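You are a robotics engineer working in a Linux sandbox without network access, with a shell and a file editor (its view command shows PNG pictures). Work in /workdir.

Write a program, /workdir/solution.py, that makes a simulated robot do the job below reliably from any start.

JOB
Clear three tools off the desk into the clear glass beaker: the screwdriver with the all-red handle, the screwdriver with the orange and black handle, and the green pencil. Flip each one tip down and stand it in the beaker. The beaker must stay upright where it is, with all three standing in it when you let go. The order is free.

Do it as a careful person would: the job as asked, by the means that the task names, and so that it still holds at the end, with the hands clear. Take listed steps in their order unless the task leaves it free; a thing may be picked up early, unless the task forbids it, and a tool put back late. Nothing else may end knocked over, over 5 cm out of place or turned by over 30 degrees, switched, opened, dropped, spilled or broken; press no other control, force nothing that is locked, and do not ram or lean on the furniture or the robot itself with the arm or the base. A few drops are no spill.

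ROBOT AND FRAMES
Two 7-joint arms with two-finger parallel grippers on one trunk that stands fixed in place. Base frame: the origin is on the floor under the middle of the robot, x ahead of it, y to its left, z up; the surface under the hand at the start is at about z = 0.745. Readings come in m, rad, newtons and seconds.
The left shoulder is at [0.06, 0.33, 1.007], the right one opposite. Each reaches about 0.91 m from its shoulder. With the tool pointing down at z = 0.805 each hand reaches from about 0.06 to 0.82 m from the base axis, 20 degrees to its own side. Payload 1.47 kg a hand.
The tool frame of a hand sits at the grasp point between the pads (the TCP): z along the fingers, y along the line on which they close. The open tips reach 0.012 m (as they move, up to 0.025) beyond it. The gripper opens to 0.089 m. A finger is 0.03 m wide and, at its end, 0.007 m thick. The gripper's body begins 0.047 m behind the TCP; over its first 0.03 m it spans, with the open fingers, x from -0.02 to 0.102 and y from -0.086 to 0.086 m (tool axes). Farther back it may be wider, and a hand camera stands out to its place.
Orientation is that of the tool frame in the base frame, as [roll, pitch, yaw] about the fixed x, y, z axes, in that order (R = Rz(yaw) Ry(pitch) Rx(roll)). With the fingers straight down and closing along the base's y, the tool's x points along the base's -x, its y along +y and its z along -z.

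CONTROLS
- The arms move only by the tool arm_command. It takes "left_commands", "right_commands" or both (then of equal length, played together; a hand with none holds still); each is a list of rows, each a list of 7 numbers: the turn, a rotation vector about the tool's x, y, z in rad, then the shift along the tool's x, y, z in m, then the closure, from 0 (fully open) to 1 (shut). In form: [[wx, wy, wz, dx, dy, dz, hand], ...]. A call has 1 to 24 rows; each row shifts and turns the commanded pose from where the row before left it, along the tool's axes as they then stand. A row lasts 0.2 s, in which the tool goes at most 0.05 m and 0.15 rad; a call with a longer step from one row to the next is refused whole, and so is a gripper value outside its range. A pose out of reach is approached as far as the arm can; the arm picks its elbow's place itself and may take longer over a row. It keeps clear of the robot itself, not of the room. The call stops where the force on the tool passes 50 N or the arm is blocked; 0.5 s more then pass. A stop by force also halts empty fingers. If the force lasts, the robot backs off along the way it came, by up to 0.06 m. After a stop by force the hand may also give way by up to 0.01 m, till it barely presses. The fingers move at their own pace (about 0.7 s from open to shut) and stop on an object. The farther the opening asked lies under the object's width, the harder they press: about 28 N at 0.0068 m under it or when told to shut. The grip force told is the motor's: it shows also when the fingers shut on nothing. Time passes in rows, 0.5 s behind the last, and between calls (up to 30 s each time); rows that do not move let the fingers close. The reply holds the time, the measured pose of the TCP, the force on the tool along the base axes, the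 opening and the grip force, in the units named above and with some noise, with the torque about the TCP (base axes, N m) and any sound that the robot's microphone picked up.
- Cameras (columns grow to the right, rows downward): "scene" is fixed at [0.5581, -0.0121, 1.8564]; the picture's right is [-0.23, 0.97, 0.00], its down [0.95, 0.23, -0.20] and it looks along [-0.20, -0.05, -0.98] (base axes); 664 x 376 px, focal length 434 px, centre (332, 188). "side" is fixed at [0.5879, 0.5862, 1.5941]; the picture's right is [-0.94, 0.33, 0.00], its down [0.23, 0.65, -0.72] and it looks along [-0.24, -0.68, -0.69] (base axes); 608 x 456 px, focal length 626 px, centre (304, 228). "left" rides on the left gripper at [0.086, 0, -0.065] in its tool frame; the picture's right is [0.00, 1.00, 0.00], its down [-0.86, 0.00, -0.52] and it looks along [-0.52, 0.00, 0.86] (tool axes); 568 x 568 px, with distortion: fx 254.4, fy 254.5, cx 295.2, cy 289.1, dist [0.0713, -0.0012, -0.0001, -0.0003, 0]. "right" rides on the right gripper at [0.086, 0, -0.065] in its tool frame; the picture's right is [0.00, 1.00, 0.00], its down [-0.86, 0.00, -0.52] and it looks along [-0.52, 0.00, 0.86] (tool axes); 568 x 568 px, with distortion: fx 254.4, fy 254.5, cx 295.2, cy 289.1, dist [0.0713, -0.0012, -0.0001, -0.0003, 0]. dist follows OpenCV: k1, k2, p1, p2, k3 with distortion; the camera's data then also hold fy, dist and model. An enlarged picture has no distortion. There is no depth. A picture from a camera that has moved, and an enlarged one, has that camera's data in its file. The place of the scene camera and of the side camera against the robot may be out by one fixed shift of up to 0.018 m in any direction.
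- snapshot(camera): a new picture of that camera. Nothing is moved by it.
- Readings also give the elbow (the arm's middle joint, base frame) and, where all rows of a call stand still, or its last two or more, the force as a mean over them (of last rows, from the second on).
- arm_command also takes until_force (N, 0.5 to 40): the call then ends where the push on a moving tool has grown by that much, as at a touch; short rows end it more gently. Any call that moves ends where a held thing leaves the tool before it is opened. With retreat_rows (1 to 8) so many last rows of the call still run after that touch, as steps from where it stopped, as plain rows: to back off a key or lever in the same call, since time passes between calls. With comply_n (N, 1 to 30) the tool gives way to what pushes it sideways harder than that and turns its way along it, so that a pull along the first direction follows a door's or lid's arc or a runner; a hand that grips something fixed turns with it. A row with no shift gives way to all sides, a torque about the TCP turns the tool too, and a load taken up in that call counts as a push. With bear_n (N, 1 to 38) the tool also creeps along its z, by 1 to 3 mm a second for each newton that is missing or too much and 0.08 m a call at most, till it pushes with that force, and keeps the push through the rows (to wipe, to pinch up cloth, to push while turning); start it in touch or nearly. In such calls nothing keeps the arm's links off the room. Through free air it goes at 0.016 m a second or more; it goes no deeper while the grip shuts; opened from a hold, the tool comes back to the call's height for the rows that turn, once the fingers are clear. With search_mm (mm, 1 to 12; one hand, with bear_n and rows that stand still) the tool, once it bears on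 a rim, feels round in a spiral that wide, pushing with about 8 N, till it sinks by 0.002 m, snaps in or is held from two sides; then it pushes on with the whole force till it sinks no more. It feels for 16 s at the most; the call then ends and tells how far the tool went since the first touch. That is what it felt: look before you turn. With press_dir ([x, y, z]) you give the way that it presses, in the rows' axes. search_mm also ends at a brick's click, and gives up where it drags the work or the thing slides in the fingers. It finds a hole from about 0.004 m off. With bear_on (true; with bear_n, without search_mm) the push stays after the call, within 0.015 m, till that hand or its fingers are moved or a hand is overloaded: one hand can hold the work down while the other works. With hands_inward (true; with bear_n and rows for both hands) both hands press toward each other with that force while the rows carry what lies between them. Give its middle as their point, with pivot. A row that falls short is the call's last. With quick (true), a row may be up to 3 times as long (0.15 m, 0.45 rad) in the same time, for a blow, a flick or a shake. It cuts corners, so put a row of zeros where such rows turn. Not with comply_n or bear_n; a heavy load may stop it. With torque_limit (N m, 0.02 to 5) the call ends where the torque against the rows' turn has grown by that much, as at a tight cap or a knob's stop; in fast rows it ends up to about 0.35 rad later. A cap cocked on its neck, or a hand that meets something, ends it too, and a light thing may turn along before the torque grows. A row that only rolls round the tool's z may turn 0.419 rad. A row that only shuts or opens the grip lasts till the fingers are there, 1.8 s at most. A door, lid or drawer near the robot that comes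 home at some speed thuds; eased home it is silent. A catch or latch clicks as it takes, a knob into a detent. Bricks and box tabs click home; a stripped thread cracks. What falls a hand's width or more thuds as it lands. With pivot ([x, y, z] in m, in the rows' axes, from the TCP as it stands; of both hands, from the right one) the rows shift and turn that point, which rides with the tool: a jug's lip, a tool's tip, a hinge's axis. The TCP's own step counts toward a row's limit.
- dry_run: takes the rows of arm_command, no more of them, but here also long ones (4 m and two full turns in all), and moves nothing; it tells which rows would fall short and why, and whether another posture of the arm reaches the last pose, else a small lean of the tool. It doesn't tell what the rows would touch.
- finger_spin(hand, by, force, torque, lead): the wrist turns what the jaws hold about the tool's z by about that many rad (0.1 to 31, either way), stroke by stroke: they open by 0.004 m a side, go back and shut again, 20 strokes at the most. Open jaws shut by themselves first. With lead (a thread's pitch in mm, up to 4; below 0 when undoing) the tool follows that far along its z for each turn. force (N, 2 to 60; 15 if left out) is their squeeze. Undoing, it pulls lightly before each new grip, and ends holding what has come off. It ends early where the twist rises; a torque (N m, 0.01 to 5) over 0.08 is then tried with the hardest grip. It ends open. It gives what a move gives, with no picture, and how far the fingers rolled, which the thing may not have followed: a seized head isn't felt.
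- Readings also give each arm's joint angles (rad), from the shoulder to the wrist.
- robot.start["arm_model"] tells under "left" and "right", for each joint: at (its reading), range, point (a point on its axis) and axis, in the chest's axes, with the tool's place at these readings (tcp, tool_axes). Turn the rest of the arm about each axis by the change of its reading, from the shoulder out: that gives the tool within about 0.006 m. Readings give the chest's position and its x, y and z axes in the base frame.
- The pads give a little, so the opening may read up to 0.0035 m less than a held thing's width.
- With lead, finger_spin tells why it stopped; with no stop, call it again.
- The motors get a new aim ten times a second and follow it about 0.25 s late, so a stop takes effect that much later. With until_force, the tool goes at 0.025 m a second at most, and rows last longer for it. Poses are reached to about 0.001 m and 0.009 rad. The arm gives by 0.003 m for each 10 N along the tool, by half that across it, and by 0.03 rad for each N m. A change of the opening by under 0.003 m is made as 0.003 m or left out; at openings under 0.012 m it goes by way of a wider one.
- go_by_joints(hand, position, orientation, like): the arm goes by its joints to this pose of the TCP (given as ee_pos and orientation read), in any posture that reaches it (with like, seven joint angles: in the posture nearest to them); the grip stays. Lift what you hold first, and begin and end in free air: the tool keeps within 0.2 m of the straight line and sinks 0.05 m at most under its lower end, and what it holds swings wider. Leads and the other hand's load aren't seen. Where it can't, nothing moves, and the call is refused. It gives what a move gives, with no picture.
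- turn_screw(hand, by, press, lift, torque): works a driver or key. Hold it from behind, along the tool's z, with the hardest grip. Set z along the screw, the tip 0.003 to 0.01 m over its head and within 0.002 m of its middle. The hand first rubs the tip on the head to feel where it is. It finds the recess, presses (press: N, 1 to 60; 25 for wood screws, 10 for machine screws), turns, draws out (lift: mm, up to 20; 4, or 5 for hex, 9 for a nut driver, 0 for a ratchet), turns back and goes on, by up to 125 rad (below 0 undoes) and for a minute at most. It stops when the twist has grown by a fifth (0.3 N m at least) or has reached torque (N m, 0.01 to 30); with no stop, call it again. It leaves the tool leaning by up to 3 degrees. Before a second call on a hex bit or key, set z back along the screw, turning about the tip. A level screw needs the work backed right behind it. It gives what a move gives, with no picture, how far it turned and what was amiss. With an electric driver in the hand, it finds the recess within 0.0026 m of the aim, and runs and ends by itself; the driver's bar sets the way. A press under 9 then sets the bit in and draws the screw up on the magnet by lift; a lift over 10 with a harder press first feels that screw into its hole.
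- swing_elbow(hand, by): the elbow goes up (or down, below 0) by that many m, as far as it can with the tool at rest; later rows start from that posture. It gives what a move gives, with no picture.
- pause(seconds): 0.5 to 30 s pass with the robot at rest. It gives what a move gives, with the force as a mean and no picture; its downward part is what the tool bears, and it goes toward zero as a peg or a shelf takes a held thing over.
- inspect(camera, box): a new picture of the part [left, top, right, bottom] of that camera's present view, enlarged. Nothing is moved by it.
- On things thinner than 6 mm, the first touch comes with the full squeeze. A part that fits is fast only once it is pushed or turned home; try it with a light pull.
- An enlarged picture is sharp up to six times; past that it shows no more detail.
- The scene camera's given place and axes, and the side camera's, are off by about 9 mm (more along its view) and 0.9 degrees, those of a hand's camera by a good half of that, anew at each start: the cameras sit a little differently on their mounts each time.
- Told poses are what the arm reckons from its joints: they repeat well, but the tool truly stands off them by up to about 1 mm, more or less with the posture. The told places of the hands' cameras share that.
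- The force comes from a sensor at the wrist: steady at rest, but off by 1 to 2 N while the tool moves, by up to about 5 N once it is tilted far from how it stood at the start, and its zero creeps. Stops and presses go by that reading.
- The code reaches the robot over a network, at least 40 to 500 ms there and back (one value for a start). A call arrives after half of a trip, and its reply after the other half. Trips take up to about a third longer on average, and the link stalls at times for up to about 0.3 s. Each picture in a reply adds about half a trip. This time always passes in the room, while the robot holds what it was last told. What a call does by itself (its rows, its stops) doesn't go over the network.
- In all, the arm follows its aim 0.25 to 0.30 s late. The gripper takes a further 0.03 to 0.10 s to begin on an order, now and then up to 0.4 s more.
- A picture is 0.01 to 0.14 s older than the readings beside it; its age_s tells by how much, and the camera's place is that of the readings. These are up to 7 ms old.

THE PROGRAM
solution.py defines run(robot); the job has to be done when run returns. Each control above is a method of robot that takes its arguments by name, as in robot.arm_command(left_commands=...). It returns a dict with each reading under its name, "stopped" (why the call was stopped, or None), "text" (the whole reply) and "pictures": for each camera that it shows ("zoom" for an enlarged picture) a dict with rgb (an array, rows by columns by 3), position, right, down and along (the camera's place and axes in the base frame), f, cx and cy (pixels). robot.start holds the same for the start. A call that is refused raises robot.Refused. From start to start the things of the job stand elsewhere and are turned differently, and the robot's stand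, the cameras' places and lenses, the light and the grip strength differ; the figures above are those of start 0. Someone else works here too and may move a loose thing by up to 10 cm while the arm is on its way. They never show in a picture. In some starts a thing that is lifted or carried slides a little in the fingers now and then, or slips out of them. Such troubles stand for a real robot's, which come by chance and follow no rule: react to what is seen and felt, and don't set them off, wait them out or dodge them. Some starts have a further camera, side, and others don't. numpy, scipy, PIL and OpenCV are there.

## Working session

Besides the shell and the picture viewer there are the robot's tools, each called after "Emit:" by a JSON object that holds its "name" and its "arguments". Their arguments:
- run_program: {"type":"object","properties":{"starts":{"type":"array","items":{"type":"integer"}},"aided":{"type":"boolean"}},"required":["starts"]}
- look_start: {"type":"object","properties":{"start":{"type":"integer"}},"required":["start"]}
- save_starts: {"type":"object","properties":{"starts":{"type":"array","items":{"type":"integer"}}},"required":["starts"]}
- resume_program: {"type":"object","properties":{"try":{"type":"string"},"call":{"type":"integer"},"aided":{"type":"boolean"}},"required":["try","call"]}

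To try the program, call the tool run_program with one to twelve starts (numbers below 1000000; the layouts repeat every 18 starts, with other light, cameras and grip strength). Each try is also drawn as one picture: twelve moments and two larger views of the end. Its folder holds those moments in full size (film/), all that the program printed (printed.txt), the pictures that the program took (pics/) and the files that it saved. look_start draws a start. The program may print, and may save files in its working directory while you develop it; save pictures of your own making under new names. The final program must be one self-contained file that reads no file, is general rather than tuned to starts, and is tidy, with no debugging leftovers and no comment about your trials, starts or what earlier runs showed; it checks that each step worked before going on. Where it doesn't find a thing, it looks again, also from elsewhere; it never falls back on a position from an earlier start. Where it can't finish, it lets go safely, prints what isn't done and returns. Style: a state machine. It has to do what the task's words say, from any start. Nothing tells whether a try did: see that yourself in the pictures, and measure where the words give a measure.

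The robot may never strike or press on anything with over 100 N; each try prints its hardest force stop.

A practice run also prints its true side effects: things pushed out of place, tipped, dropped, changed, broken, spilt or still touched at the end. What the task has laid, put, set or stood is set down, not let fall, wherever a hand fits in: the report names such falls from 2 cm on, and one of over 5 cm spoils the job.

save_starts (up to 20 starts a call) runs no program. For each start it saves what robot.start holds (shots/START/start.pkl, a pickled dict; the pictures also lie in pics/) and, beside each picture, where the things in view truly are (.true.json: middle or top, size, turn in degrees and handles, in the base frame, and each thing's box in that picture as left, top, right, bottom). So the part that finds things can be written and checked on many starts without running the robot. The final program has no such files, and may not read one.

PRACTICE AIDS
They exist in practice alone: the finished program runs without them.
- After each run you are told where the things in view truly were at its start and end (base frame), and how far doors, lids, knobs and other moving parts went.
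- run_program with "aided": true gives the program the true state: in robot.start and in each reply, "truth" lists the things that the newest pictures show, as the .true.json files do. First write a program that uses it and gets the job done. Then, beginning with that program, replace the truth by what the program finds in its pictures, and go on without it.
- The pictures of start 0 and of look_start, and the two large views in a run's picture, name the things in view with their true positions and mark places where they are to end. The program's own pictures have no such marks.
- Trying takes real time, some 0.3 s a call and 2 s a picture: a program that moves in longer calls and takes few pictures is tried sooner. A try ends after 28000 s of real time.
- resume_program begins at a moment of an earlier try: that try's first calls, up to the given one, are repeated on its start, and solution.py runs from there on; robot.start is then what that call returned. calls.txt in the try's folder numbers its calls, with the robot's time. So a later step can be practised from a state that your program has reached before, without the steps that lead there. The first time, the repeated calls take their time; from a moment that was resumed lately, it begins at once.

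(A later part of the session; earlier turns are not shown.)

```bash
cd /workdir && cat src/h_planner.py
```

```text
# ------------------------------------------------------------------ planning

RIM_SLACK = 0.003       # a tool is let go this far short of leaning on the rim
RELEASE_PLAY = 0.012    # and the fingers open by this much
MOVING_COST = 7         # of laying a tool down elsewhere and taking it anew
LEAN_TOWARDS = {PENCIL: 0.0, RED_DRIVER: -2.0, ORANGE_DRIVER: 2.0}


def shortfall(gap, wanted):
    """0 where the gap is as wide as wanted, 1 where it has shrunk to nothing."""
    return np.maximum(1 - gap / wanted, 0) ** 2


def densely(poses, shift=0.015):
    return [poses[0]] + [pose for a, b in zip(poses, poses[1:]) for pose in a.steps_to(b, shift, 0.08)]


def camera_pose(eye, target, top):
    """The hand's pose that puts its camera at the eye, looking at the target."""
    R = frame(target - eye, np.cross(target - eye, top)) @ CAMERA_AXES_IN_HAND.T
    return Pose(eye - R @ CAMERA_IN_HAND, R)


@dataclass
class Grasp:
    """A way to take a lying tool: fingers tilted towards its tip, so that the hand is above it once it hangs."""
    tilt: float
    roll: float
    place: float
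    opening: float
    camera: int = 1     # 1 with the camera on the side of the tool's tip, -1 on the other

    def depth(self, rod):
        """How far past the tool's axis the fingers get before they would touch the desk."""
        floor = DESK_Z + rod.kind.width / 20 + (self.opening / 2 + 0.007) * abs(np.sin(self.roll))
        return (DESK_Z + rod.kind.height - floor) / np.cos(self.roll)

    def pose(self, rod, back=0.0):
        """The hand's pose with the finger tips just clear of the desk, or so far back from there."""
        level = unit(rod.axis * [1, 1, 0])
        down = -UP * np.cos(self.roll) + np.cross(level, UP) * np.sin(self.roll)
        R = frame(down * np.cos(self.tilt) - level * np.sin(self.tilt), -self.camera * level)
        centre = (rod.tip + self.place * rod.axis) * [1, 1, 0] + (DESK_Z + rod.kind.height) * UP
        tips = centre + (self.depth(rod) - 0.015 * abs(np.sin(self.tilt)) - back) * down
        return Pose(tips - finger_reach(max(rod.kind.width, 0.018)) * R[:, 2], R)

    def hover(self, rod):
        back = self.pose(rod, 0.13)
        return back.shifted(UP * (TRAVEL_Z + 0.04 - back.p[2]))

    def path(self, rod):
        return [self.hover(rod), self.pose(rod, 0.13), self.pose(rod)]


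@dataclass
class Insertion:
    """The hand's poses on the way into the beaker and out again."""
    ready: Pose
    entry: Pose
    seated: Pose
    back: Pose
    clear: Pose

    def __getitem__(self, index):
        return Insertion(*(pose[index] for pose in self.poses()))

    def poses(self):
        return [self.ready, self.entry, self.seated, self.back, self.clear]


def insertions(choice, held, beaker):
    """Hand poses for rows of: way of the lean, tip's place behind and beside the centre, spin, entry's offset."""
    azimuth, behind, beside, spin, offset = choice.T
    out, across, depth = heading(azimuth), heading(azimuth + np.pi / 2), RIM_Z - FLOOR_Z
    tip = beaker - behind[:, None] * out + beside[:, None] * across
    lean = np.zeros(len(choice))
    for _ in range(3):
        ring = BEAKER_INSIDE - RIM_SLACK - held.kind.radius(depth / np.cos(lean) + 0.003) / np.cos(lean)
        lean = np.arctan((behind + np.sqrt(np.maximum(ring ** 2 - beside ** 2, 0))) / depth)
    axis = heading(azimuth, lean)
    R = frame(axis, heading(spin)) @ frame(held.axis, np.array([0.0, 1.0, 0.0])).T
    entry = beaker + offset[:, None] * out + beside[:, None] * across + (depth + 0.015) * UP
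    ready = entry + axis * (TRAVEL_Z + 0.012 - entry[:, 2:]) / axis[:, 2:]
    seated = Pose(tip - R @ held.tip, R)
    back = seated.shifted(-0.07 * R[:, :, 2])
    clear = back.shifted(np.maximum(TRAVEL_Z + 0.012 - lowest(hand_balls(FULL_GAP).at(back)), 0)[:, None] * UP)
    return Insertion(Pose(ready - R @ held.tip, R), Pose(entry - R @ held.tip, R), seated, back, clear)


def swept(balls, start, end, count):
    """The spheres at so many places between two stacks of poses of like orientation."""
    return Balls(balls.at(start).centres + np.linspace(0, 1, count)[:, None, None, None] * (end.p - start.p)[:, None],
                 balls.radii)


class Planner:
    """Finds poses, postures and ways that keep clear of the room and of the robot itself."""

    def __init__(self, rig, room):
        self.rig, self.room = rig, room

    # ---- postures and long moves

    def self_gap(self, hand, joints, shape, neighbour):
        """For rows of joint angles: the arm's spheres, and their distance from the rest of the robot.

        Of the distance from the other arm and from the pole, a part is held back as a margin.
        """
        arm = self.rig.arms[hand]
        tool, links = arm.links(joints)
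        head = shape.at(tool)
        whole = head + links
        pole = (np.linalg.norm(whole.centres[..., :2] - POLE, axis=-1) - 0.045 - whole.radii).min(-1)
        upper = np.linalg.norm(head.centres[:, :, None] - links.centres[:, None, -5:], axis=-1)
        upper = (upper - head.radii[:, None] - links.radii[-5:]).min((1, 2))
        column = (head + links[:WRIST_BALLS]).gap_to(arm.column())
        return whole, np.minimum.reduce([whole.gap_to(neighbour) - 0.04, pole - 0.015, upper, column])

    def travel_gap(self, hand, joints, shape, neighbour):
        """Above 0 where the arm is high enough and far enough from the rest of the robot for a long move."""
        whole, gap = self.self_gap(hand, joints, shape, neighbour)
        low = whole.centres[..., 2] - whole.radii
        low[:, len(shape.radii):] += 0.02
        low[:, -3:] = np.inf
        return np.minimum(gap - 0.012, low.min(-1) - TRAVEL_Z)

    def posture(self, hand, poses, shape, neighbour, origin=None):
        """Cost and joint angles of the best posture at the first pose from which the arm gets through the others."""
        arm = self.rig.arms[hand]
        joints = arm.postures(poses[0])
        if len(joints):
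            joints = joints[self.travel_gap(hand, joints, shape, neighbour) > 0]
        if not len(joints):
            return np.inf, None
        origin = self.rig.joints(hand) if origin is None else origin
        cost = arm.awkwardness(joints) + 0.1 * np.abs(joints - origin).sum(1)
        if len(poses) > 1:
            few = np.argsort(cost)[:48:2]
            joints, cost = joints[few], cost[few] / 2 + self.passage(hand, joints[few], poses, neighbour)
        return cost.min(), joints[np.argmin(cost)]

    def passage(self, hand, joints, poses, neighbour, least_gap=0.003, least_turn=0.18):
        """What it costs each posture to follow the poses in straight lines; infinite where it can't."""
        arm = self.rig.arms[hand]
        track, fine = arm.follow(joints, densely(poses, 0.025))
        flat = track.reshape(-1, 7)
        whole, gap = self.self_gap(hand, flat, hand_balls(0.04)[-3:], neighbour)
        gap = np.minimum.reduce([gap, self.room.gap(whole) - 0.008, self.room.gap(whole[3:]) - 0.025,
                                 lowest(whole) - DESK_Z - 0.03]).reshape(track.shape[:2]).min(1)
        cost = arm.awkwardness(flat).reshape(track.shape[:2]).max(1) / 2 + 3 * shortfall(gap, 0.03)
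        return np.where(fine & (gap > least_gap) & (arm.room_left(track).min(1) > least_turn), cost, np.inf)

    def route(self, hand, goal, detour):
        """Joint angles to pass on the way to the goal, with the joints turning evenly from one to the next."""
        arm, start = self.rig.arms[hand], self.rig.joints(hand)
        shape, neighbour = self.rig.shape(hand), self.rig.body(other(hand))
        allowed = min(0, *self.travel_gap(hand, np.array([start, goal]), shape, neighbour)) - 0.004

        def free(a, b):
            joints = np.linspace(a, b, int(np.abs(a - b).max() / 0.06) + 2)
            return self.travel_gap(hand, joints, shape, neighbour).min() > allowed

        def extended(tree, via):
            nearest = sorted(tree, key=lambda way: np.abs(way[-1] - via).sum())[:2]
            return next((way + [via] for way in nearest if free(way[-1], via)), None)

        if not detour and free(start, goal):
            return self.legs(hand, start, goal)
        trees, found = ([[start]], [[goal]]), []
        for attempt in range(900):
            via = start + RANDOM.uniform(0.2, 0.8) * (goal - start) + RANDOM.normal(0, 0.1 + attempt / 900, 7)
            via = np.clip(via, arm.low + 0.25, arm.high - 0.25)
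            if self.travel_gap(hand, via[None], shape, neighbour)[0] > 0:
                ways = [extended(tree, via) for tree in trees]
                if all(ways):
                    found.append(ways[0] + ways[1][-2::-1])
                else:
                    for tree, way in zip(trees, ways):
                        tree += [way] if way else []
            if len(found) > 5 or (found and attempt > 150):
                break
        if not found:
            raise Trouble(f"there is no free way for the {hand} arm")
        way = min(found, key=lambda way: np.linalg.norm(np.diff(way, axis=0), axis=1).sum())
        return [leg for a, b in zip(way, way[1:]) for leg in self.legs(hand, a, b)]

    def legs(self, hand, start, end):
        """Cuts a move by the joints into parts in which the tool keeps near the straight line."""
        places = self.rig.arms[hand].forward(np.linspace(start, end, 13))[0].p
        stray = np.linalg.norm(places - np.linspace(places[0], places[-1], 13), axis=1).max()
        if stray < 0.12 and places[:, 2].min() > min(places[0, 2], places[-1, 2]) - 0.03:
            return [end]
        return self.legs(hand, start, (start + end) / 2) + self.legs(hand, (start + end) / 2, end)

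    def escapes(self, hand):
        """Ways that take the hand from wherever it is up to the height for long moves, safest first."""
        pose, shape, load = self.rig.pose(hand), self.rig.shape(hand), self.rig.load[hand]
        firsts = [0.0 * UP, -0.04 * pose.R[:, 2], -0.07 * pose.R[:, 2], 0.05 * (UP - pose.R[:, 2]),
                  *(0.04 * heading(np.arange(0, 2 * np.pi, np.pi / 4), 1.1))]
        if load is not None and load.at(pose).axis[2] > 0.5:
            firsts += [0.12 * load.at(pose).axis, 0.06 * (load.at(pose).axis + UP)]
        options = []
        for first in firsts:
            middle = pose.shifted(first)
            top = middle.shifted(UP * max(TRAVEL_Z + 0.012 - lowest(shape.at(middle)), 0))
            tightness = shortfall(self.room.gap(shape.at(stacked(densely([pose, middle, top], 0.003)))), 0.02)
            options.append((tightness.sum() / 50 + tightness.max() + np.linalg.norm(first), [middle, top]))
        return [way for _, way in sorted(options, key=lambda option: option[0])]

    # ---- taking a tool

    def grasp_gap(self, grasp, rod):
        poses = stacked(densely(grasp.path(rod)[1:], 0.01))
        balls = hand_balls(grasp.opening).at(poses)
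        return min(self.room.gap(balls, rod.kind).min(), lowest(balls[FINGER_BALLS:]).min() - DESK_Z + 0.01)

    def grasps(self, rod, anywhere, variety):
        """Cost and grasp for all the ways that leave the hand room, best first, shuffled by so much variety.

        With anywhere, also those that only serve to move the tool to a better place.
        """
        kind = rod.kind
        rolls = [0] if kind is PENCIL else [0, 4, -4] + [8, -8, 12, -12] * anywhere
        if anywhere:
            tilts, places, cameras = [0, 10, -10, 20, -20, 30, -30], kind.holds, [1, -1]
        else:
            tilts, places, cameras = [20, 15, 25, 10, 30] if kind is PENCIL else [30, 25, 35, 20, 15], kind.grips, [1]
        options = []
        for tilt, roll, place, play, camera in product(tilts, rolls, places, (0.024, 0.014, 0.009), cameras):
            grasp = Grasp(np.radians(tilt), np.radians(roll), place, kind.width + play, camera)
            gap = self.grasp_gap(grasp, rod)
            if gap > 0.003:
                cost = (8 * shortfall(gap, 0.022) + 0.035 * abs(tilt - tilts[0]) + 0.025 * roll ** 2
                        + 15 * abs(place - places[0]) + 3 * shortfall(play, 0.024))
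                options.append((cost + variety * RANDOM.random(), grasp))
        return sorted(options, key=lambda option: option[0])

    def pick(self, hand, rod, grasps):
        """Cost, grasp and hovering posture for this hand; the cost is infinite if it can't."""
        best, tried, neighbour = (np.inf, None, None), set(), self.rig.arms[other(hand)].column()
        for cost, grasp in grasps:
            attitude = grasp.tilt, np.sign(grasp.roll), grasp.camera, round(grasp.place / 0.04)
            if cost < best[0] - 1 and attitude not in tried:
                tried.add(attitude)
                effort, joints = self.posture(hand, grasp.path(rod), hand_balls(grasp.opening), neighbour)
                best = min(best, (cost + effort, grasp, joints), key=lambda option: option[0])
        return best

    def approach(self, rod, variety):
        """The easiest hand, grasp and hovering posture for the tool, and whether it has to be moved first; or None."""
        options = []
        for anywhere in (False, True):
            grasps = self.grasps(rod, anywhere, variety)
            for hand in HANDS:
                cost, grasp, joints = self.pick(hand, rod, grasps)
                if np.isfinite(cost) and anywhere:
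                    cost += MOVING_COST
                elif np.isfinite(cost):
                    held, neighbour = rod.seen_from(grasp.pose(rod)), self.rig.arms[other(hand)].column()
                    cost += min(self.insertion(hand, held, joints, neighbour)[0], 20)
                options.append((cost, hand, grasp, joints, anywhere))
            best = min(options, key=lambda option: option[0])
            if best[0] < MOVING_COST + 1:
                break
        return best[1:] if np.isfinite(best[0]) else None

    def lay_down(self, hand, pictures):
        """Hovering posture and hand pose to lay the load down on bare desk, where it is easy to take again."""
        held, shape = self.rig.load[hand], self.rig.shape(hand)
        kind, woods = held.kind, [(picture, picture.wood()) for picture in pictures]
        regrasp = Grasp(np.radians(25), 0.0, kind.grips[0], kind.width + 0.024)
        here, options = held.at(self.rig.pose(hand)), []
        for x, y, yaw in RANDOM.uniform((0.24, -0.25, -np.pi), (0.46, 0.4, np.pi), (500, 3)):
            rod = lying(kind, np.array([x, y, 0]), yaw)
            ground = (rod.points(np.linspace(-0.03, kind.length + 0.03, 9))
                      + np.array([-0.05, 0.05])[:, None, None] * heading(yaw + np.pi / 2))
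            if np.any([picture.sample(wood, ground) > 0.5 for picture, wood in woods], 0).all():
                R = max((frame(rod.axis, side * heading(yaw + np.pi / 2)) @ frame(held.axis, np.eye(3)[1]).T
                         for side in (-1, 1)), key=lambda R: -R[2, 2])
                pose = Pose(rod.tip - R @ held.tip, R)
                gap = min(self.room.gap(shape.at(pose)), self.room.gap(hand_balls(FULL_GAP).at(regrasp.pose(rod))))
                if gap > 0.01:
                    options.append((6 * shortfall(gap, 0.06) + 2 * rod.distance_to(here), pose, rod))
        best = np.inf, None, None
        for cost, pose, rod in sorted(options, key=lambda option: option[0])[:40]:
            if cost < best[0] - 1:
                hover = pose.shifted(UP * (TRAVEL_Z + 0.012 - lowest(shape.at(pose))))
                effort, joints = self.posture(hand, [hover, pose], shape, self.rig.body(other(hand)))
                again = min(self.pick(taker, rod, [(0, regrasp)])[0] for taker in HANDS)
                best = min(best, (cost + effort + min(again, 8), joints, pose), key=lambda option: option[0])
        if not np.isfinite(best[0]):
            raise Trouble(f"there is no free place to lay the {kind.name} down")
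        return best[1:]

    # ---- standing a tool in the beaker

    def insertion_costs(self, choice, held, steps):
        """Cost of each row of choices, judged at so many places along the way; infinite where it is too tight."""
        kind, room = held.kind, self.room
        way = insertions(choice, held, room.beaker)
        standing = sum((rod.balls(0.005) for rod in room.standing.values()), NO_BALLS)
        rod = swept(held.balls(0.005), way.seated, way.entry, 2 * steps - 1)
        glass, neighbours = room.glass_gap(rod).min(0), rod.gap_to(standing).min(0)
        hand = hand_balls(kind.width + RELEASE_PLAY)
        around = np.minimum.reduce([room.gap(swept(hand, way.seated, end, steps), kind).min(0)
                                    for end in (way.entry, way.back)[:steps]])
        around = np.minimum(around, lowest(hand.at(way.seated)) - DESK_Z - 0.01)
        azimuth, behind, beside = choice.T[:3]
        wall, later = BEAKER_INSIDE - np.hypot(behind, beside), len(KINDS) - 1 - len(room.standing)
        cost = (4 * shortfall(glass, RIM_SLACK) + 4 * shortfall(neighbours, 0.009) + 6 * shortfall(around, 0.022)
                + 1.5 * later * wrap(azimuth - LEAN_TOWARDS[kind]) ** 2
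                + ((behind - 0.015) / 0.015) ** 2 + ((beside - 0.007) / 0.012) ** 2 + 12 * shortfall(wall, 0.013))
        return np.where((glass > 0.001) & (wall > 0.006) & (neighbours > 0.0) & (around > 0.003), cost, np.inf)

    def insertion(self, hand, held, origin, neighbour):
        """Cost, choice (see insertions) and posture at the ready pose; the cost is infinite if there is none."""
        choice = RANDOM.uniform((-np.pi, 0.0, -0.016, -np.pi, -0.008), (np.pi, 0.023, 0.016, np.pi, 0.016), (8000, 5))
        fingers = insertions(choice, held, self.room.beaker).seated.R[:, :, 2]
        choice = choice[(fingers[:, 1] * side_of(hand) < 0.3) & (fingers[:, 2] < 0.1)]
        choice = choice[np.argsort(self.insertion_costs(choice, held, 1))[:400]]
        costs, ways = self.insertion_costs(choice, held, 6), insertions(choice, held, self.room.beaker)
        arm, shape = self.rig.arms[hand], hand_balls(held.kind.width) + held.balls()
        ease = np.full(len(choice), np.inf)
        for i in np.flatnonzero(np.isfinite(costs)):
            ease[i] = np.min(arm.awkwardness(arm.postures(ways.seated[i])), initial=np.inf)
        best = np.inf, None, None
        for rank, i in enumerate(np.argsort(costs + ease)[:40]):
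            if np.isfinite(costs[i] + ease[i]) and (rank < 8 or not np.isfinite(best[0])):
                effort, joints = self.posture(hand, ways[i].poses(), shape, neighbour, origin)
                best = min(best, (costs[i] + effort, choice[i], joints), key=lambda option: option[0])
        return best

    def adjusted(self, hand, choice):
        """The best choice near the given one for things as they stand now, or None."""
        held, joints, neighbour = self.rig.load[hand], self.rig.joints(hand), self.rig.body(other(hand))
        for spread in (1, 3, 0.3):
            steps = RANDOM.standard_normal((400, 5)) * RANDOM.random((400, 1)) * spread
            steps[0] = 0
            trials = choice + steps * [0.12, 0.004, 0.004, 0.12, 0.005]
            trials[:, 1:3] = np.clip(trials[:, 1:3], (0.0, -0.017), (0.025, 0.017))
            costs = self.insertion_costs(trials, held, 6) + 0.02 * (steps ** 2).sum(1)
            ways = insertions(trials, held, self.room.beaker)
            for i in np.argsort(costs)[:12]:
                poses = [self.rig.pose(hand), ways.seated[i], ways.back[i]]
                effort = self.passage(hand, joints[None], poses, neighbour, least_gap=-0.008, least_turn=0.04)
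                if np.isfinite(costs[i] + effort[0]):
                    return trials[i]
        return None

    # ---- looking

    def station(self, hand, eye, target, tops):
        """The best posture for looking from the eye at the target, with one of the tops up in the picture."""
        shape, neighbour = self.rig.shape(hand), self.rig.body(other(hand))
        return min((self.posture(hand, [camera_pose(eye, target, top)], shape, neighbour) for top in tops),
                   key=lambda option: option[0])[1]

    def lookout(self, hand, way):
        """A posture from which this hand sees the rim and the other hand's load, out of that hand's way.

        It looks from the side of the fingers, since the load can swing between them.
        """
        carrier, beaker = other(hand), self.room.beaker
        arm, held = self.rig.arms[carrier], self.rig.load[carrier]
        track = arm.follow(self.rig.joints(carrier)[None], densely(way.poses(), 0.04))[0][0][::2]
        tools, links = arm.links(track)
        moving = hand_balls(0.05).at(tools) + links
        busy = (Balls(moving.centres.reshape(-1, 3), np.tile(moving.radii, len(track)))
                + held.balls().at(way.ready) + self.rig.body(carrier))
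        standing, places = self.room.tools(), np.linspace(0, held.kind.length, 10)
        scenes = [(rim_points(beaker)[::2], standing + self.rig.shape(carrier).at(way.entry), 3.0),
                  (held.at(way.ready).points(places), hand_balls(held.kind.width).at(way.ready), 2.0),
                  (held.at(way.entry).points(places), standing + hand_balls(held.kind.width).at(way.entry), 2.0)]
        shape, own, options = self.rig.shape(hand), in_view(self.rig.gap(hand)), []
        for azimuth, lean, distance, spin in RANDOM.uniform((-np.pi, 0.35, 0.28, -np.pi), (np.pi, 1.0, 0.42, np.pi),
                                                            (2500, 4)):
            eye = beaker + 0.1 * UP + distance * heading(azimuth, lean)
            pose = camera_pose(eye, beaker + 0.15 * UP, heading(spin))
            if lowest(shape.at(pose)) > TRAVEL_Z and shape.at(pose).gap_to(busy) > 0.06:
                sideways = abs(unit(eye - beaker - 0.17 * UP) @ way.entry.R[:, 1])
                cost = abs(lean - 0.6) + 6 * distance + 8 * shortfall(sideways, 0.75)
                for points, screens, weight in scenes:
                    local = (points - eye) @ pose.R @ CAMERA_AXES_IN_HAND
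                    framed = np.abs(local[:, :2]).max(1) < 0.95 * local[:, 2]
                    cost += weight * (1 - np.mean(framed & ~hidden(eye, points, screens + own.at(pose))))
                options.append((cost, pose))
        best = np.inf, None
        for cost, pose in sorted(options, key=lambda option: option[0]):
            if cost < best[0] - 0.2:
                effort, joints = self.posture(hand, [pose], shape, busy)
                best = min(best, (cost + effort / 3, joints), key=lambda option: option[0])
        return best[1]
```

```bash
cd /workdir && cat src/i_job.py
```

```text
# ------------------------------------------------------------------ the job

# For the left hand, mirrored for the right: the camera's place, what it looks at, and what is up in its picture.
SURVEY_VIEWS = [((0.36, 0.30, 1.15), (0.34, 0.24, DESK_Z), (0, -1, 0)),
                ((0.50, 0.20, 1.15), (0.42, 0.20, DESK_Z), (1, 0, 0)),
                ((0.27, 0.08, 1.12), (0.38, 0.12, DESK_Z), (-1, -0.6, 0))]
FURTHER_VIEWS = [((0.62, 0.25, 1.2), (0.64, 0.25, DESK_Z), (1, 0, 0)),
                 ((0.40, 0.00, 1.2), (0.36, 0.00, DESK_Z), (0, -1, 0)),
                 ((0.64, 0.05, 1.2), (0.66, 0.05, DESK_Z), (1, -0.5, 0)),
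                 ((0.42, 0.48, 1.2), (0.36, 0.48, DESK_Z), (1, 0, 0))]
CHECK_VIEWS = [(0.0, 0.17), (-0.03, 0.2), (0.15, 0.14), (-0.12, 0.12)]    # ahead of and beside the beaker
ANY_TOP = heading(np.arange(0, 2 * np.pi, np.pi / 6))
MOST_TRIES = 10         # for each tool
MOST_CARRIES = 3        # for each grasp
MOST_SEARCHES = 2
MOST_TROUBLES = 20
BEAKER = "glass beaker"


class Job:
    """The state machine. Each state does one step, checks it and returns the next state."""

    def __init__(self, robot):
        self.rig, self.room = Rig(robot), Room()
        self.planner = Planner(self.rig, self.room)
        self.refusal = robot.Refused
        self.calibrated = False
        self.pictures = []          # those of the latest survey
        self.studied = []           # places among the clutter that have been looked at from all sides
        self.unseen = set()         # names of the things whose place no picture has confirmed
        self.tries = dict.fromkeys(KINDS, 0)
        self.searches = self.troubles = 0
        self.hand = self.kind = self.grasp = self.hover = self.choice = None
        self.carries = 0            # how often the tool in hand has been taken to the beaker

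    def run(self):
        state = self.survey
        while state is not None:
            try:
                state = state()
            except (Trouble, self.refusal) as trouble:
                print(f"{state.__name__}: {trouble}")
                self.troubles += 1
                state = self.recover if self.troubles < MOST_TROUBLES else self.give_up
        self.report()

    # ---- states

    def survey(self):
        """Finds the beaker and the tools; where one is missing, looks from further places."""
        self.pictures = self.tour(SURVEY_VIEWS)
        if not self.calibrated:
            self.calibrated = calibrate(self.pictures, list(self.rig.lenses.values())) > 100
        self.take_stock()
        if self.unseen:
            self.pictures += self.tour(FURTHER_VIEWS)
            self.take_stock()
        if BEAKER in self.unseen:
            return self.search
        self.room.clutter.carve(self.pictures, self.room.lying.values())
        return self.carry if self.holding() else self.choose

    def search(self):
        """Has the survey made anew, from other places, while something is missing."""
        self.searches += 1
        return self.survey if self.searches <= MOST_SEARCHES else self.give_up

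    def choose(self):
        """Picks the next tool, and the hand and grasp that get it into the beaker most easily."""
        waiting = [kind for kind in KINDS if kind in self.room.lying and self.tries[kind] < MOST_TRIES]
        if not waiting:
            return self.search if self.unseen else self.finish
        for kind in waiting:
            self.study_surroundings(kind)
            plan = self.planner.approach(self.room.lying[kind], variety=2 * max(self.tries[kind] - 2, 0))
            if plan is not None:
                self.hand, self.grasp, self.hover, move_first = plan
                self.kind, self.carries = kind, MOST_CARRIES if move_first else 0
                self.tries[kind] += 1
                return self.reach
        for kind in waiting:
            self.tries[kind] += MOST_TRIES // 3
        self.studied.clear()
        raise Trouble("neither hand has room to take the " + " or the ".join(kind.name for kind in waiting))

    def reach(self):
        """Brings the hand over the tool and makes sure that things are still where they were."""
        self.park(other(self.hand))
        self.rig.set_gap(self.hand, self.grasp.opening)
        self.travel(self.hand, self.hover)
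        picture, expected = self.rig.look(self.hand), self.room.lying[self.kind]
        rod = self.find_again(expected, [picture]) or search_lying(self.kind, [picture])
        if rod is None:
            raise Trouble(f"the {self.kind.name} is no longer where it was")
        self.room.lying[self.kind] = rod
        if self.beaker_moved([picture]):
            return self.survey
        return self.take if rod.distance_to(expected) < 0.012 else self.choose

    def take(self):
        """Goes down to the tool, looking again on the way, and shuts the fingers on it."""
        rig, hand, grasp, rod = self.rig, self.hand, self.grasp, self.room.lying[self.kind]
        if not rig.reaches(hand, grasp.path(rod)[1:]):
            return self.choose
        rig.move(hand, [grasp.pose(rod, 0.13)])
        for back, shift in ((0.06, 0.005), (0.012, 0.005), (0.0, 0.002)):
            if self.planner.grasp_gap(grasp, rod) < 0:
                raise Trouble(f"there is too little room beside the {self.kind.name}")
            stopped = rig.glide(hand, [grasp.pose(rod, back)], shift, touch=4)
            if stopped and np.linalg.norm(rig.pose(hand).p - grasp.pose(rod).p) > 0.004:
                raise Trouble(f"the hand met something on its way down to the {self.kind.name}")
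            if back:
                expected, rod = rod, self.find_again(rod, [rig.look(hand)])
                if rod is None or rod.distance_to(expected) > 0.015:
                    raise Trouble(f"the {self.kind.name} has been moved")
                self.room.lying[self.kind] = rod
        if stopped:
            rig.glide(hand, [rig.pose(hand).shifted(0.001 * UP)])
        rig.set_gap(hand, 0)
        if not rig.grips(hand, self.kind):
            raise Trouble(f"the fingers did not shut on the {self.kind.name}")
        held = self.room.lying.pop(self.kind).seen_from(rig.pose(hand))
        rig.load[hand] = Rod(self.kind, held.tip * [1, 0, 1], unit(held.axis * [1, 0, 1]))
        return self.lift

    def lift(self):
        """Raises the tool along the way that the hand came, and sees how it sits in the fingers."""
        rig, hand = self.rig, self.hand
        rod = rig.load[hand].at(rig.pose(hand))
        rig.move(hand, [self.grasp.pose(rod, 0.02)], 0.004)
        rig.move(hand, [self.grasp.pose(rod, 0.13), self.grasp.hover(rod)], 0.015)
        self.see_load([rig.look(hand)])
        return self.carry

    def carry(self):
        """Turns the tool tip down over the beaker, and brings the other hand's camera to watch."""
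        rig, hand = self.rig, self.hand
        self.carries += 1
        if self.carries > MOST_CARRIES:
            return self.set_aside
        self.park(other(hand))
        neighbour = rig.body(other(hand))
        cost, self.choice, joints = self.planner.insertion(hand, rig.load[hand], rig.joints(hand), neighbour)
        if not np.isfinite(cost):
            return self.set_aside
        self.travel(hand, joints)
        return self.aim

    def aim(self):
        """Measures beaker and tool from both hands, and brings the tip just over the rim."""
        for _ in range(3):
            lookout = self.planner.lookout(other(self.hand), self.way())
            if lookout is not None:
                self.travel(other(self.hand), lookout)
            before = self.room.beaker
            if self.watch():
                break
        else:
            return self.survey
        if (np.linalg.norm(self.room.beaker - before) > 0.02 or not self.adjust()
                or not self.rig.reaches(self.hand, self.way().poses()[1:])):
            return self.carry
        self.rig.move(self.hand, [self.way().entry.shifted(0.02 * UP)], 0.012)
        return self.insert

    def insert(self):
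        """Lowers the tool until its tip touches the beaker's floor."""
        rig, hand = self.rig, self.hand
        for share in (0.0, 0.45, 0.85):
            before = self.room.beaker
            if not self.watch() or np.linalg.norm(self.room.beaker - before) > 0.01 or not self.adjust():
                raise Trouble("the way into the beaker is not as it was")
            way = self.way()
            rig.move(hand, [way.entry.towards(way.seated, share)], 0.005, touch=3)
        touched = rig.glide(hand, [way.seated.shifted(0.004 * UP), way.seated.shifted(-0.01 * UP)], 0.002, touch=2)
        self.check_grip()
        if abs(rig.load[hand].at(rig.pose(hand)).tip[2] - FLOOR_Z) > 0.006:
            self.watch()
        if not touched or abs(rig.load[hand].at(rig.pose(hand)).tip[2] - FLOOR_Z) > 0.01:
            raise Trouble(f"the tip of the {self.kind.name} did not come to rest on the beaker's floor")
        return self.release

    def release(self):
        """Lets the tool lean on the rim and draws the fingers back from it."""
        rig, hand, pose = self.rig, self.hand, self.rig.pose(self.hand)
        rig.set_gap(hand, self.kind.width + RELEASE_PLAY)
        self.room.standing[self.kind], rig.load[hand] = rig.load[hand].at(pose), None
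        self.unseen.add(self.kind.name)
        rig.move(hand, [pose.shifted(-0.04 * pose.R[:, 2])], 0.005)
        self.raise_hand(hand)
        return self.check

    def check(self):
        """Sees from both hands that all that has been put into the beaker stands in it."""
        room, pictures = self.room, [self.rig.look(other(self.hand))]
        for hand, (ahead, aside) in zip((self.hand, other(self.hand)) * 2, CHECK_VIEWS):
            eye = room.beaker + [ahead, aside * side_of(hand), 0.39]
            pictures += self.view(hand, eye, room.beaker + 0.1 * UP, ANY_TOP)
            self.beaker_moved(pictures[-2:])
            found = {kind: self.find_standing(kind, pictures, guess) for kind, guess in room.standing.items()}
            if all(found.values()):
                room.standing = found
                self.unseen -= {kind.name for kind in found}
                return self.choose
        return self.survey

    def set_aside(self):
        """Lays the tool in hand down on a free place, to take it anew."""
        self.lay_down()
        rod = self.find_again(self.room.lying[self.kind], [self.rig.look(self.hand)])
        if rod is None:
            return self.survey
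        self.room.lying[self.kind] = rod
        return self.choose

    def recover(self):
        """Gets both hands up and clear after a step has failed, then takes stock again."""
        self.clear_hands()
        return self.survey

    def give_up(self):
        """Puts down what is held and clears away, as far as that can be done."""
        for step in (self.clear_hands, self.lay_down, self.finish):
            try:
                step()
            except (Trouble, self.refusal) as trouble:
                print(f"giving up: {trouble}")

    def finish(self):
        """Takes both hands well away from the beaker."""
        for hand in HANDS:
            self.park(hand)

    def report(self):
        left = [kind.name for kind in KINDS if kind not in self.room.standing and kind.name not in self.unseen]
        stood = [kind.name for kind in self.room.standing]
        for name in sorted(self.unseen):
            print(f"Not sure: the {name} was stood in the beaker but can't be made out there." if name in stood
                  else f"Not done: the {name} was not found.")
        for name in left:
            print(f"Not done: the {name} has not been stood in the beaker.")
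        if not left and not self.unseen:
            print("All three tools stand tip down in the beaker.")

    # ---- moving

    def travel(self, hand, goal):
        """A long move, high over the desk; where the arm refuses or strays, the way is planned anew."""
        self.raise_hand(hand)
        for detour in (False, False, True, True):
            if all(self.rig.swing(hand, leg) for leg in self.planner.route(hand, goal, detour)):
                return
        raise Trouble(f"the {hand} arm does not follow the ways found for it")

    def park(self, hand):
        pose = Pose(np.array([0.27, 0.52 * side_of(hand), 1.1]), frame(-UP, np.array([0.0, -side_of(hand), 0.0])))
        if np.linalg.norm(self.rig.pose(hand).p - pose.p) > 0.03:
            joints = self.planner.posture(hand, [pose], self.rig.shape(hand), self.rig.body(other(hand)))[1]
            if joints is not None:
                self.travel(hand, joints)

    def raise_hand(self, hand):
        rig = self.rig
        if lowest(rig.shape(hand).at(rig.pose(hand))) < TRAVEL_Z - 0.01:
            way = next((way for way in self.planner.escapes(hand) if rig.reaches(hand, way)), None)
            if way is None:
                raise Trouble(f"there is no way up for the {hand} hand")
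            rig.move(hand, way, 0.012)

    def clear_hands(self):
        rig = self.rig
        for hand in HANDS:
            if rig.load[hand] and not rig.grips(hand, rig.load[hand].kind):
                print(f"The {rig.load[hand].kind.name} has slipped out of the fingers.")
                rig.load[hand] = None
            elif not rig.load[hand] and rig.asked_gap[hand] == 0:
                rig.set_gap(hand, self.grasp.opening)
            self.raise_hand(hand)

    def lay_down(self):
        rig, hand = self.rig, self.hand
        if not self.holding():
            return
        self.park(other(hand))
        joints, pose = self.planner.lay_down(hand, self.pictures)
        self.travel(hand, joints)
        rig.move(hand, [pose.shifted(0.04 * UP)], 0.015)
        if not rig.glide(hand, [pose.shifted(0.01 * UP)], 0.005, touch=3):
            rig.glide(hand, [pose.shifted(-0.006 * UP)], 0.002, touch=3)
        rig.set_gap(hand, self.kind.width + 2 * RELEASE_PLAY)
        self.room.lying[self.kind], rig.load[hand] = rig.load[hand].at(rig.pose(hand)), None
        rig.move(hand, [rig.pose(hand).shifted(0.04 * UP)], 0.008)
        self.raise_hand(hand)

    def holding(self):
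        return any(self.rig.load.values())

    def check_grip(self):
        if not self.rig.grips(self.hand, self.kind):
            raise Trouble(f"the {self.kind.name} is no longer held")

    def way(self):
        return insertions(self.choice[None], self.rig.load[self.hand], self.room.beaker)[0]

    def adjust(self):
        choice = self.planner.adjusted(self.hand, self.choice)
        if choice is not None:
            self.choice = choice
        return choice is not None

    # ---- looking

    def view(self, hand, eye, target, tops):
        """The picture from that place as a list; empty if the hand can't get there."""
        joints = self.planner.station(hand, eye, target, tops)
        if joints is None:
            return []
        self.rig.set_gap(hand, FULL_GAP)
        self.travel(hand, joints)
        return [self.rig.look(hand)]

    def tour(self, views):
        """Pictures from these places by each free hand; with every search the places lie farther afield."""
        pictures = []
        for hand in HANDS:
            if not self.rig.load[hand]:
                self.park(other(hand))
                for eye, target, top in np.array(views) * [1, side_of(hand), 1]:
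                    aside = 0.04 * self.searches * heading(RANDOM.uniform(0, 2 * np.pi), 1.2)
                    pictures += self.view(hand, eye + aside, target, [top])
        if not pictures:
            raise Trouble("no hand gets to a place to look from")
        return pictures

    def take_stock(self):
        """Searches the survey's pictures for everything. An unseen tool in the beaker is still kept clear of."""
        room, pictures, beaker = self.room, self.pictures, search_beaker(self.pictures)
        if beaker is None:
            self.unseen.add(BEAKER)
            return
        room.place_beaker(beaker)
        guesses, room.lying, room.standing, self.unseen = room.standing, {}, {}, set()
        for kind in KINDS:
            if self.holding() and kind is self.kind:
                continue
            flat, upright = search_lying(kind, pictures), self.find_standing(kind, pictures, guesses.get(kind))
            if upright and not (flat and likeness(flat[None], pictures) > likeness(upright[None], pictures)):
                room.standing[kind] = upright
            elif flat:
                room.lying[kind] = flat
            else:
                self.unseen.add(kind.name)
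                if kind in guesses:
                    room.standing[kind] = guesses[kind]

    def study_surroundings(self, kind):
        """Looks from several sides at a tool that lies among the clutter, to learn how much room there is."""
        rod = self.room.lying[kind]
        place = rod.grip()
        if (self.room.clutter.gap(Balls(place[None] + 0.1 * UP, np.zeros(1))) > 0.1
                or any(np.linalg.norm(place - known) < 0.03 for known in self.studied)):
            return
        hand = HANDS[int(place[1] < 0)]
        self.park(other(hand))
        pictures = []
        for offset in ((0.06, -0.07), (-0.08, -0.03), (0.0, 0.09), (0.03, 0.22)):
            pictures += self.view(hand, place + [*offset, 0.39], place, heading(np.radians([0, 30, -30])))
        self.room.lying[kind] = self.find_again(rod, pictures) or search_lying(kind, pictures) or rod
        self.room.clutter.carve(pictures, self.room.lying.values())
        self.studied.append(place)

    def find_again(self, rod, pictures):
        """The lying tool's place if it is at or near the expected one, else None."""
        rod = fit_lying(rod, pictures, 0.003)
        return rod if quality(rod, pictures) > GOOD else None

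    def find_standing(self, kind, pictures, guess):
        """The tool's place if two pictures agree that it stands in the beaker, else None."""
        rod = search_standing(kind, self.room.beaker, pictures, guess)
        marks = evidence(rod, pictures, self.room.tools(without=kind))[1]
        return rod if stands_in(rod, self.room.beaker) and (marks > 0.7 * GOOD).sum() >= 2 else None

    def beaker_moved(self, pictures):
        """Takes note if the pictures show the beaker's rim somewhere else."""
        room = self.room
        found = search_beaker(pictures, room.beaker[:2] - 0.17, room.beaker[:2] + 0.17)
        if (found is None or np.linalg.norm(found - room.beaker) < 0.008
                or beaker_quality(found, pictures) < 0.2 + beaker_quality(fit_beaker(room.beaker, pictures), pictures)):
            return False
        print("The beaker has been moved.")
        room.place_beaker(found)
        return True

    def see_load(self, pictures):
        """Updates where the tool sits in the fingers. Tells whether the pictures show it."""
        self.check_grip()
        pose = self.rig.pose(self.hand)
        held = fit_held(self.rig.load[self.hand], pose, pictures)
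        seen = quality(held.at(pose), pictures) > GOOD
        if seen:
            self.rig.load[self.hand] = held
        return seen

    def watch(self):
        """Looks from both hands at the beaker and at the tool in hand. Tells whether both were seen."""
        room, pictures = self.room, [self.rig.look(other(self.hand)), self.rig.look(self.hand)]
        seen = self.see_load(pictures)
        screens = room.tools() + self.rig.load[self.hand].at(self.rig.pose(self.hand)).balls()
        self.beaker_moved(pictures[:1])
        centre = fit_beaker(room.beaker, pictures)
        if beaker_quality(centre, pictures, screens) < 0.7 * GOOD:
            return False
        room.beaker = centre
        return seen


def run(robot):
    Job(robot).run()
```

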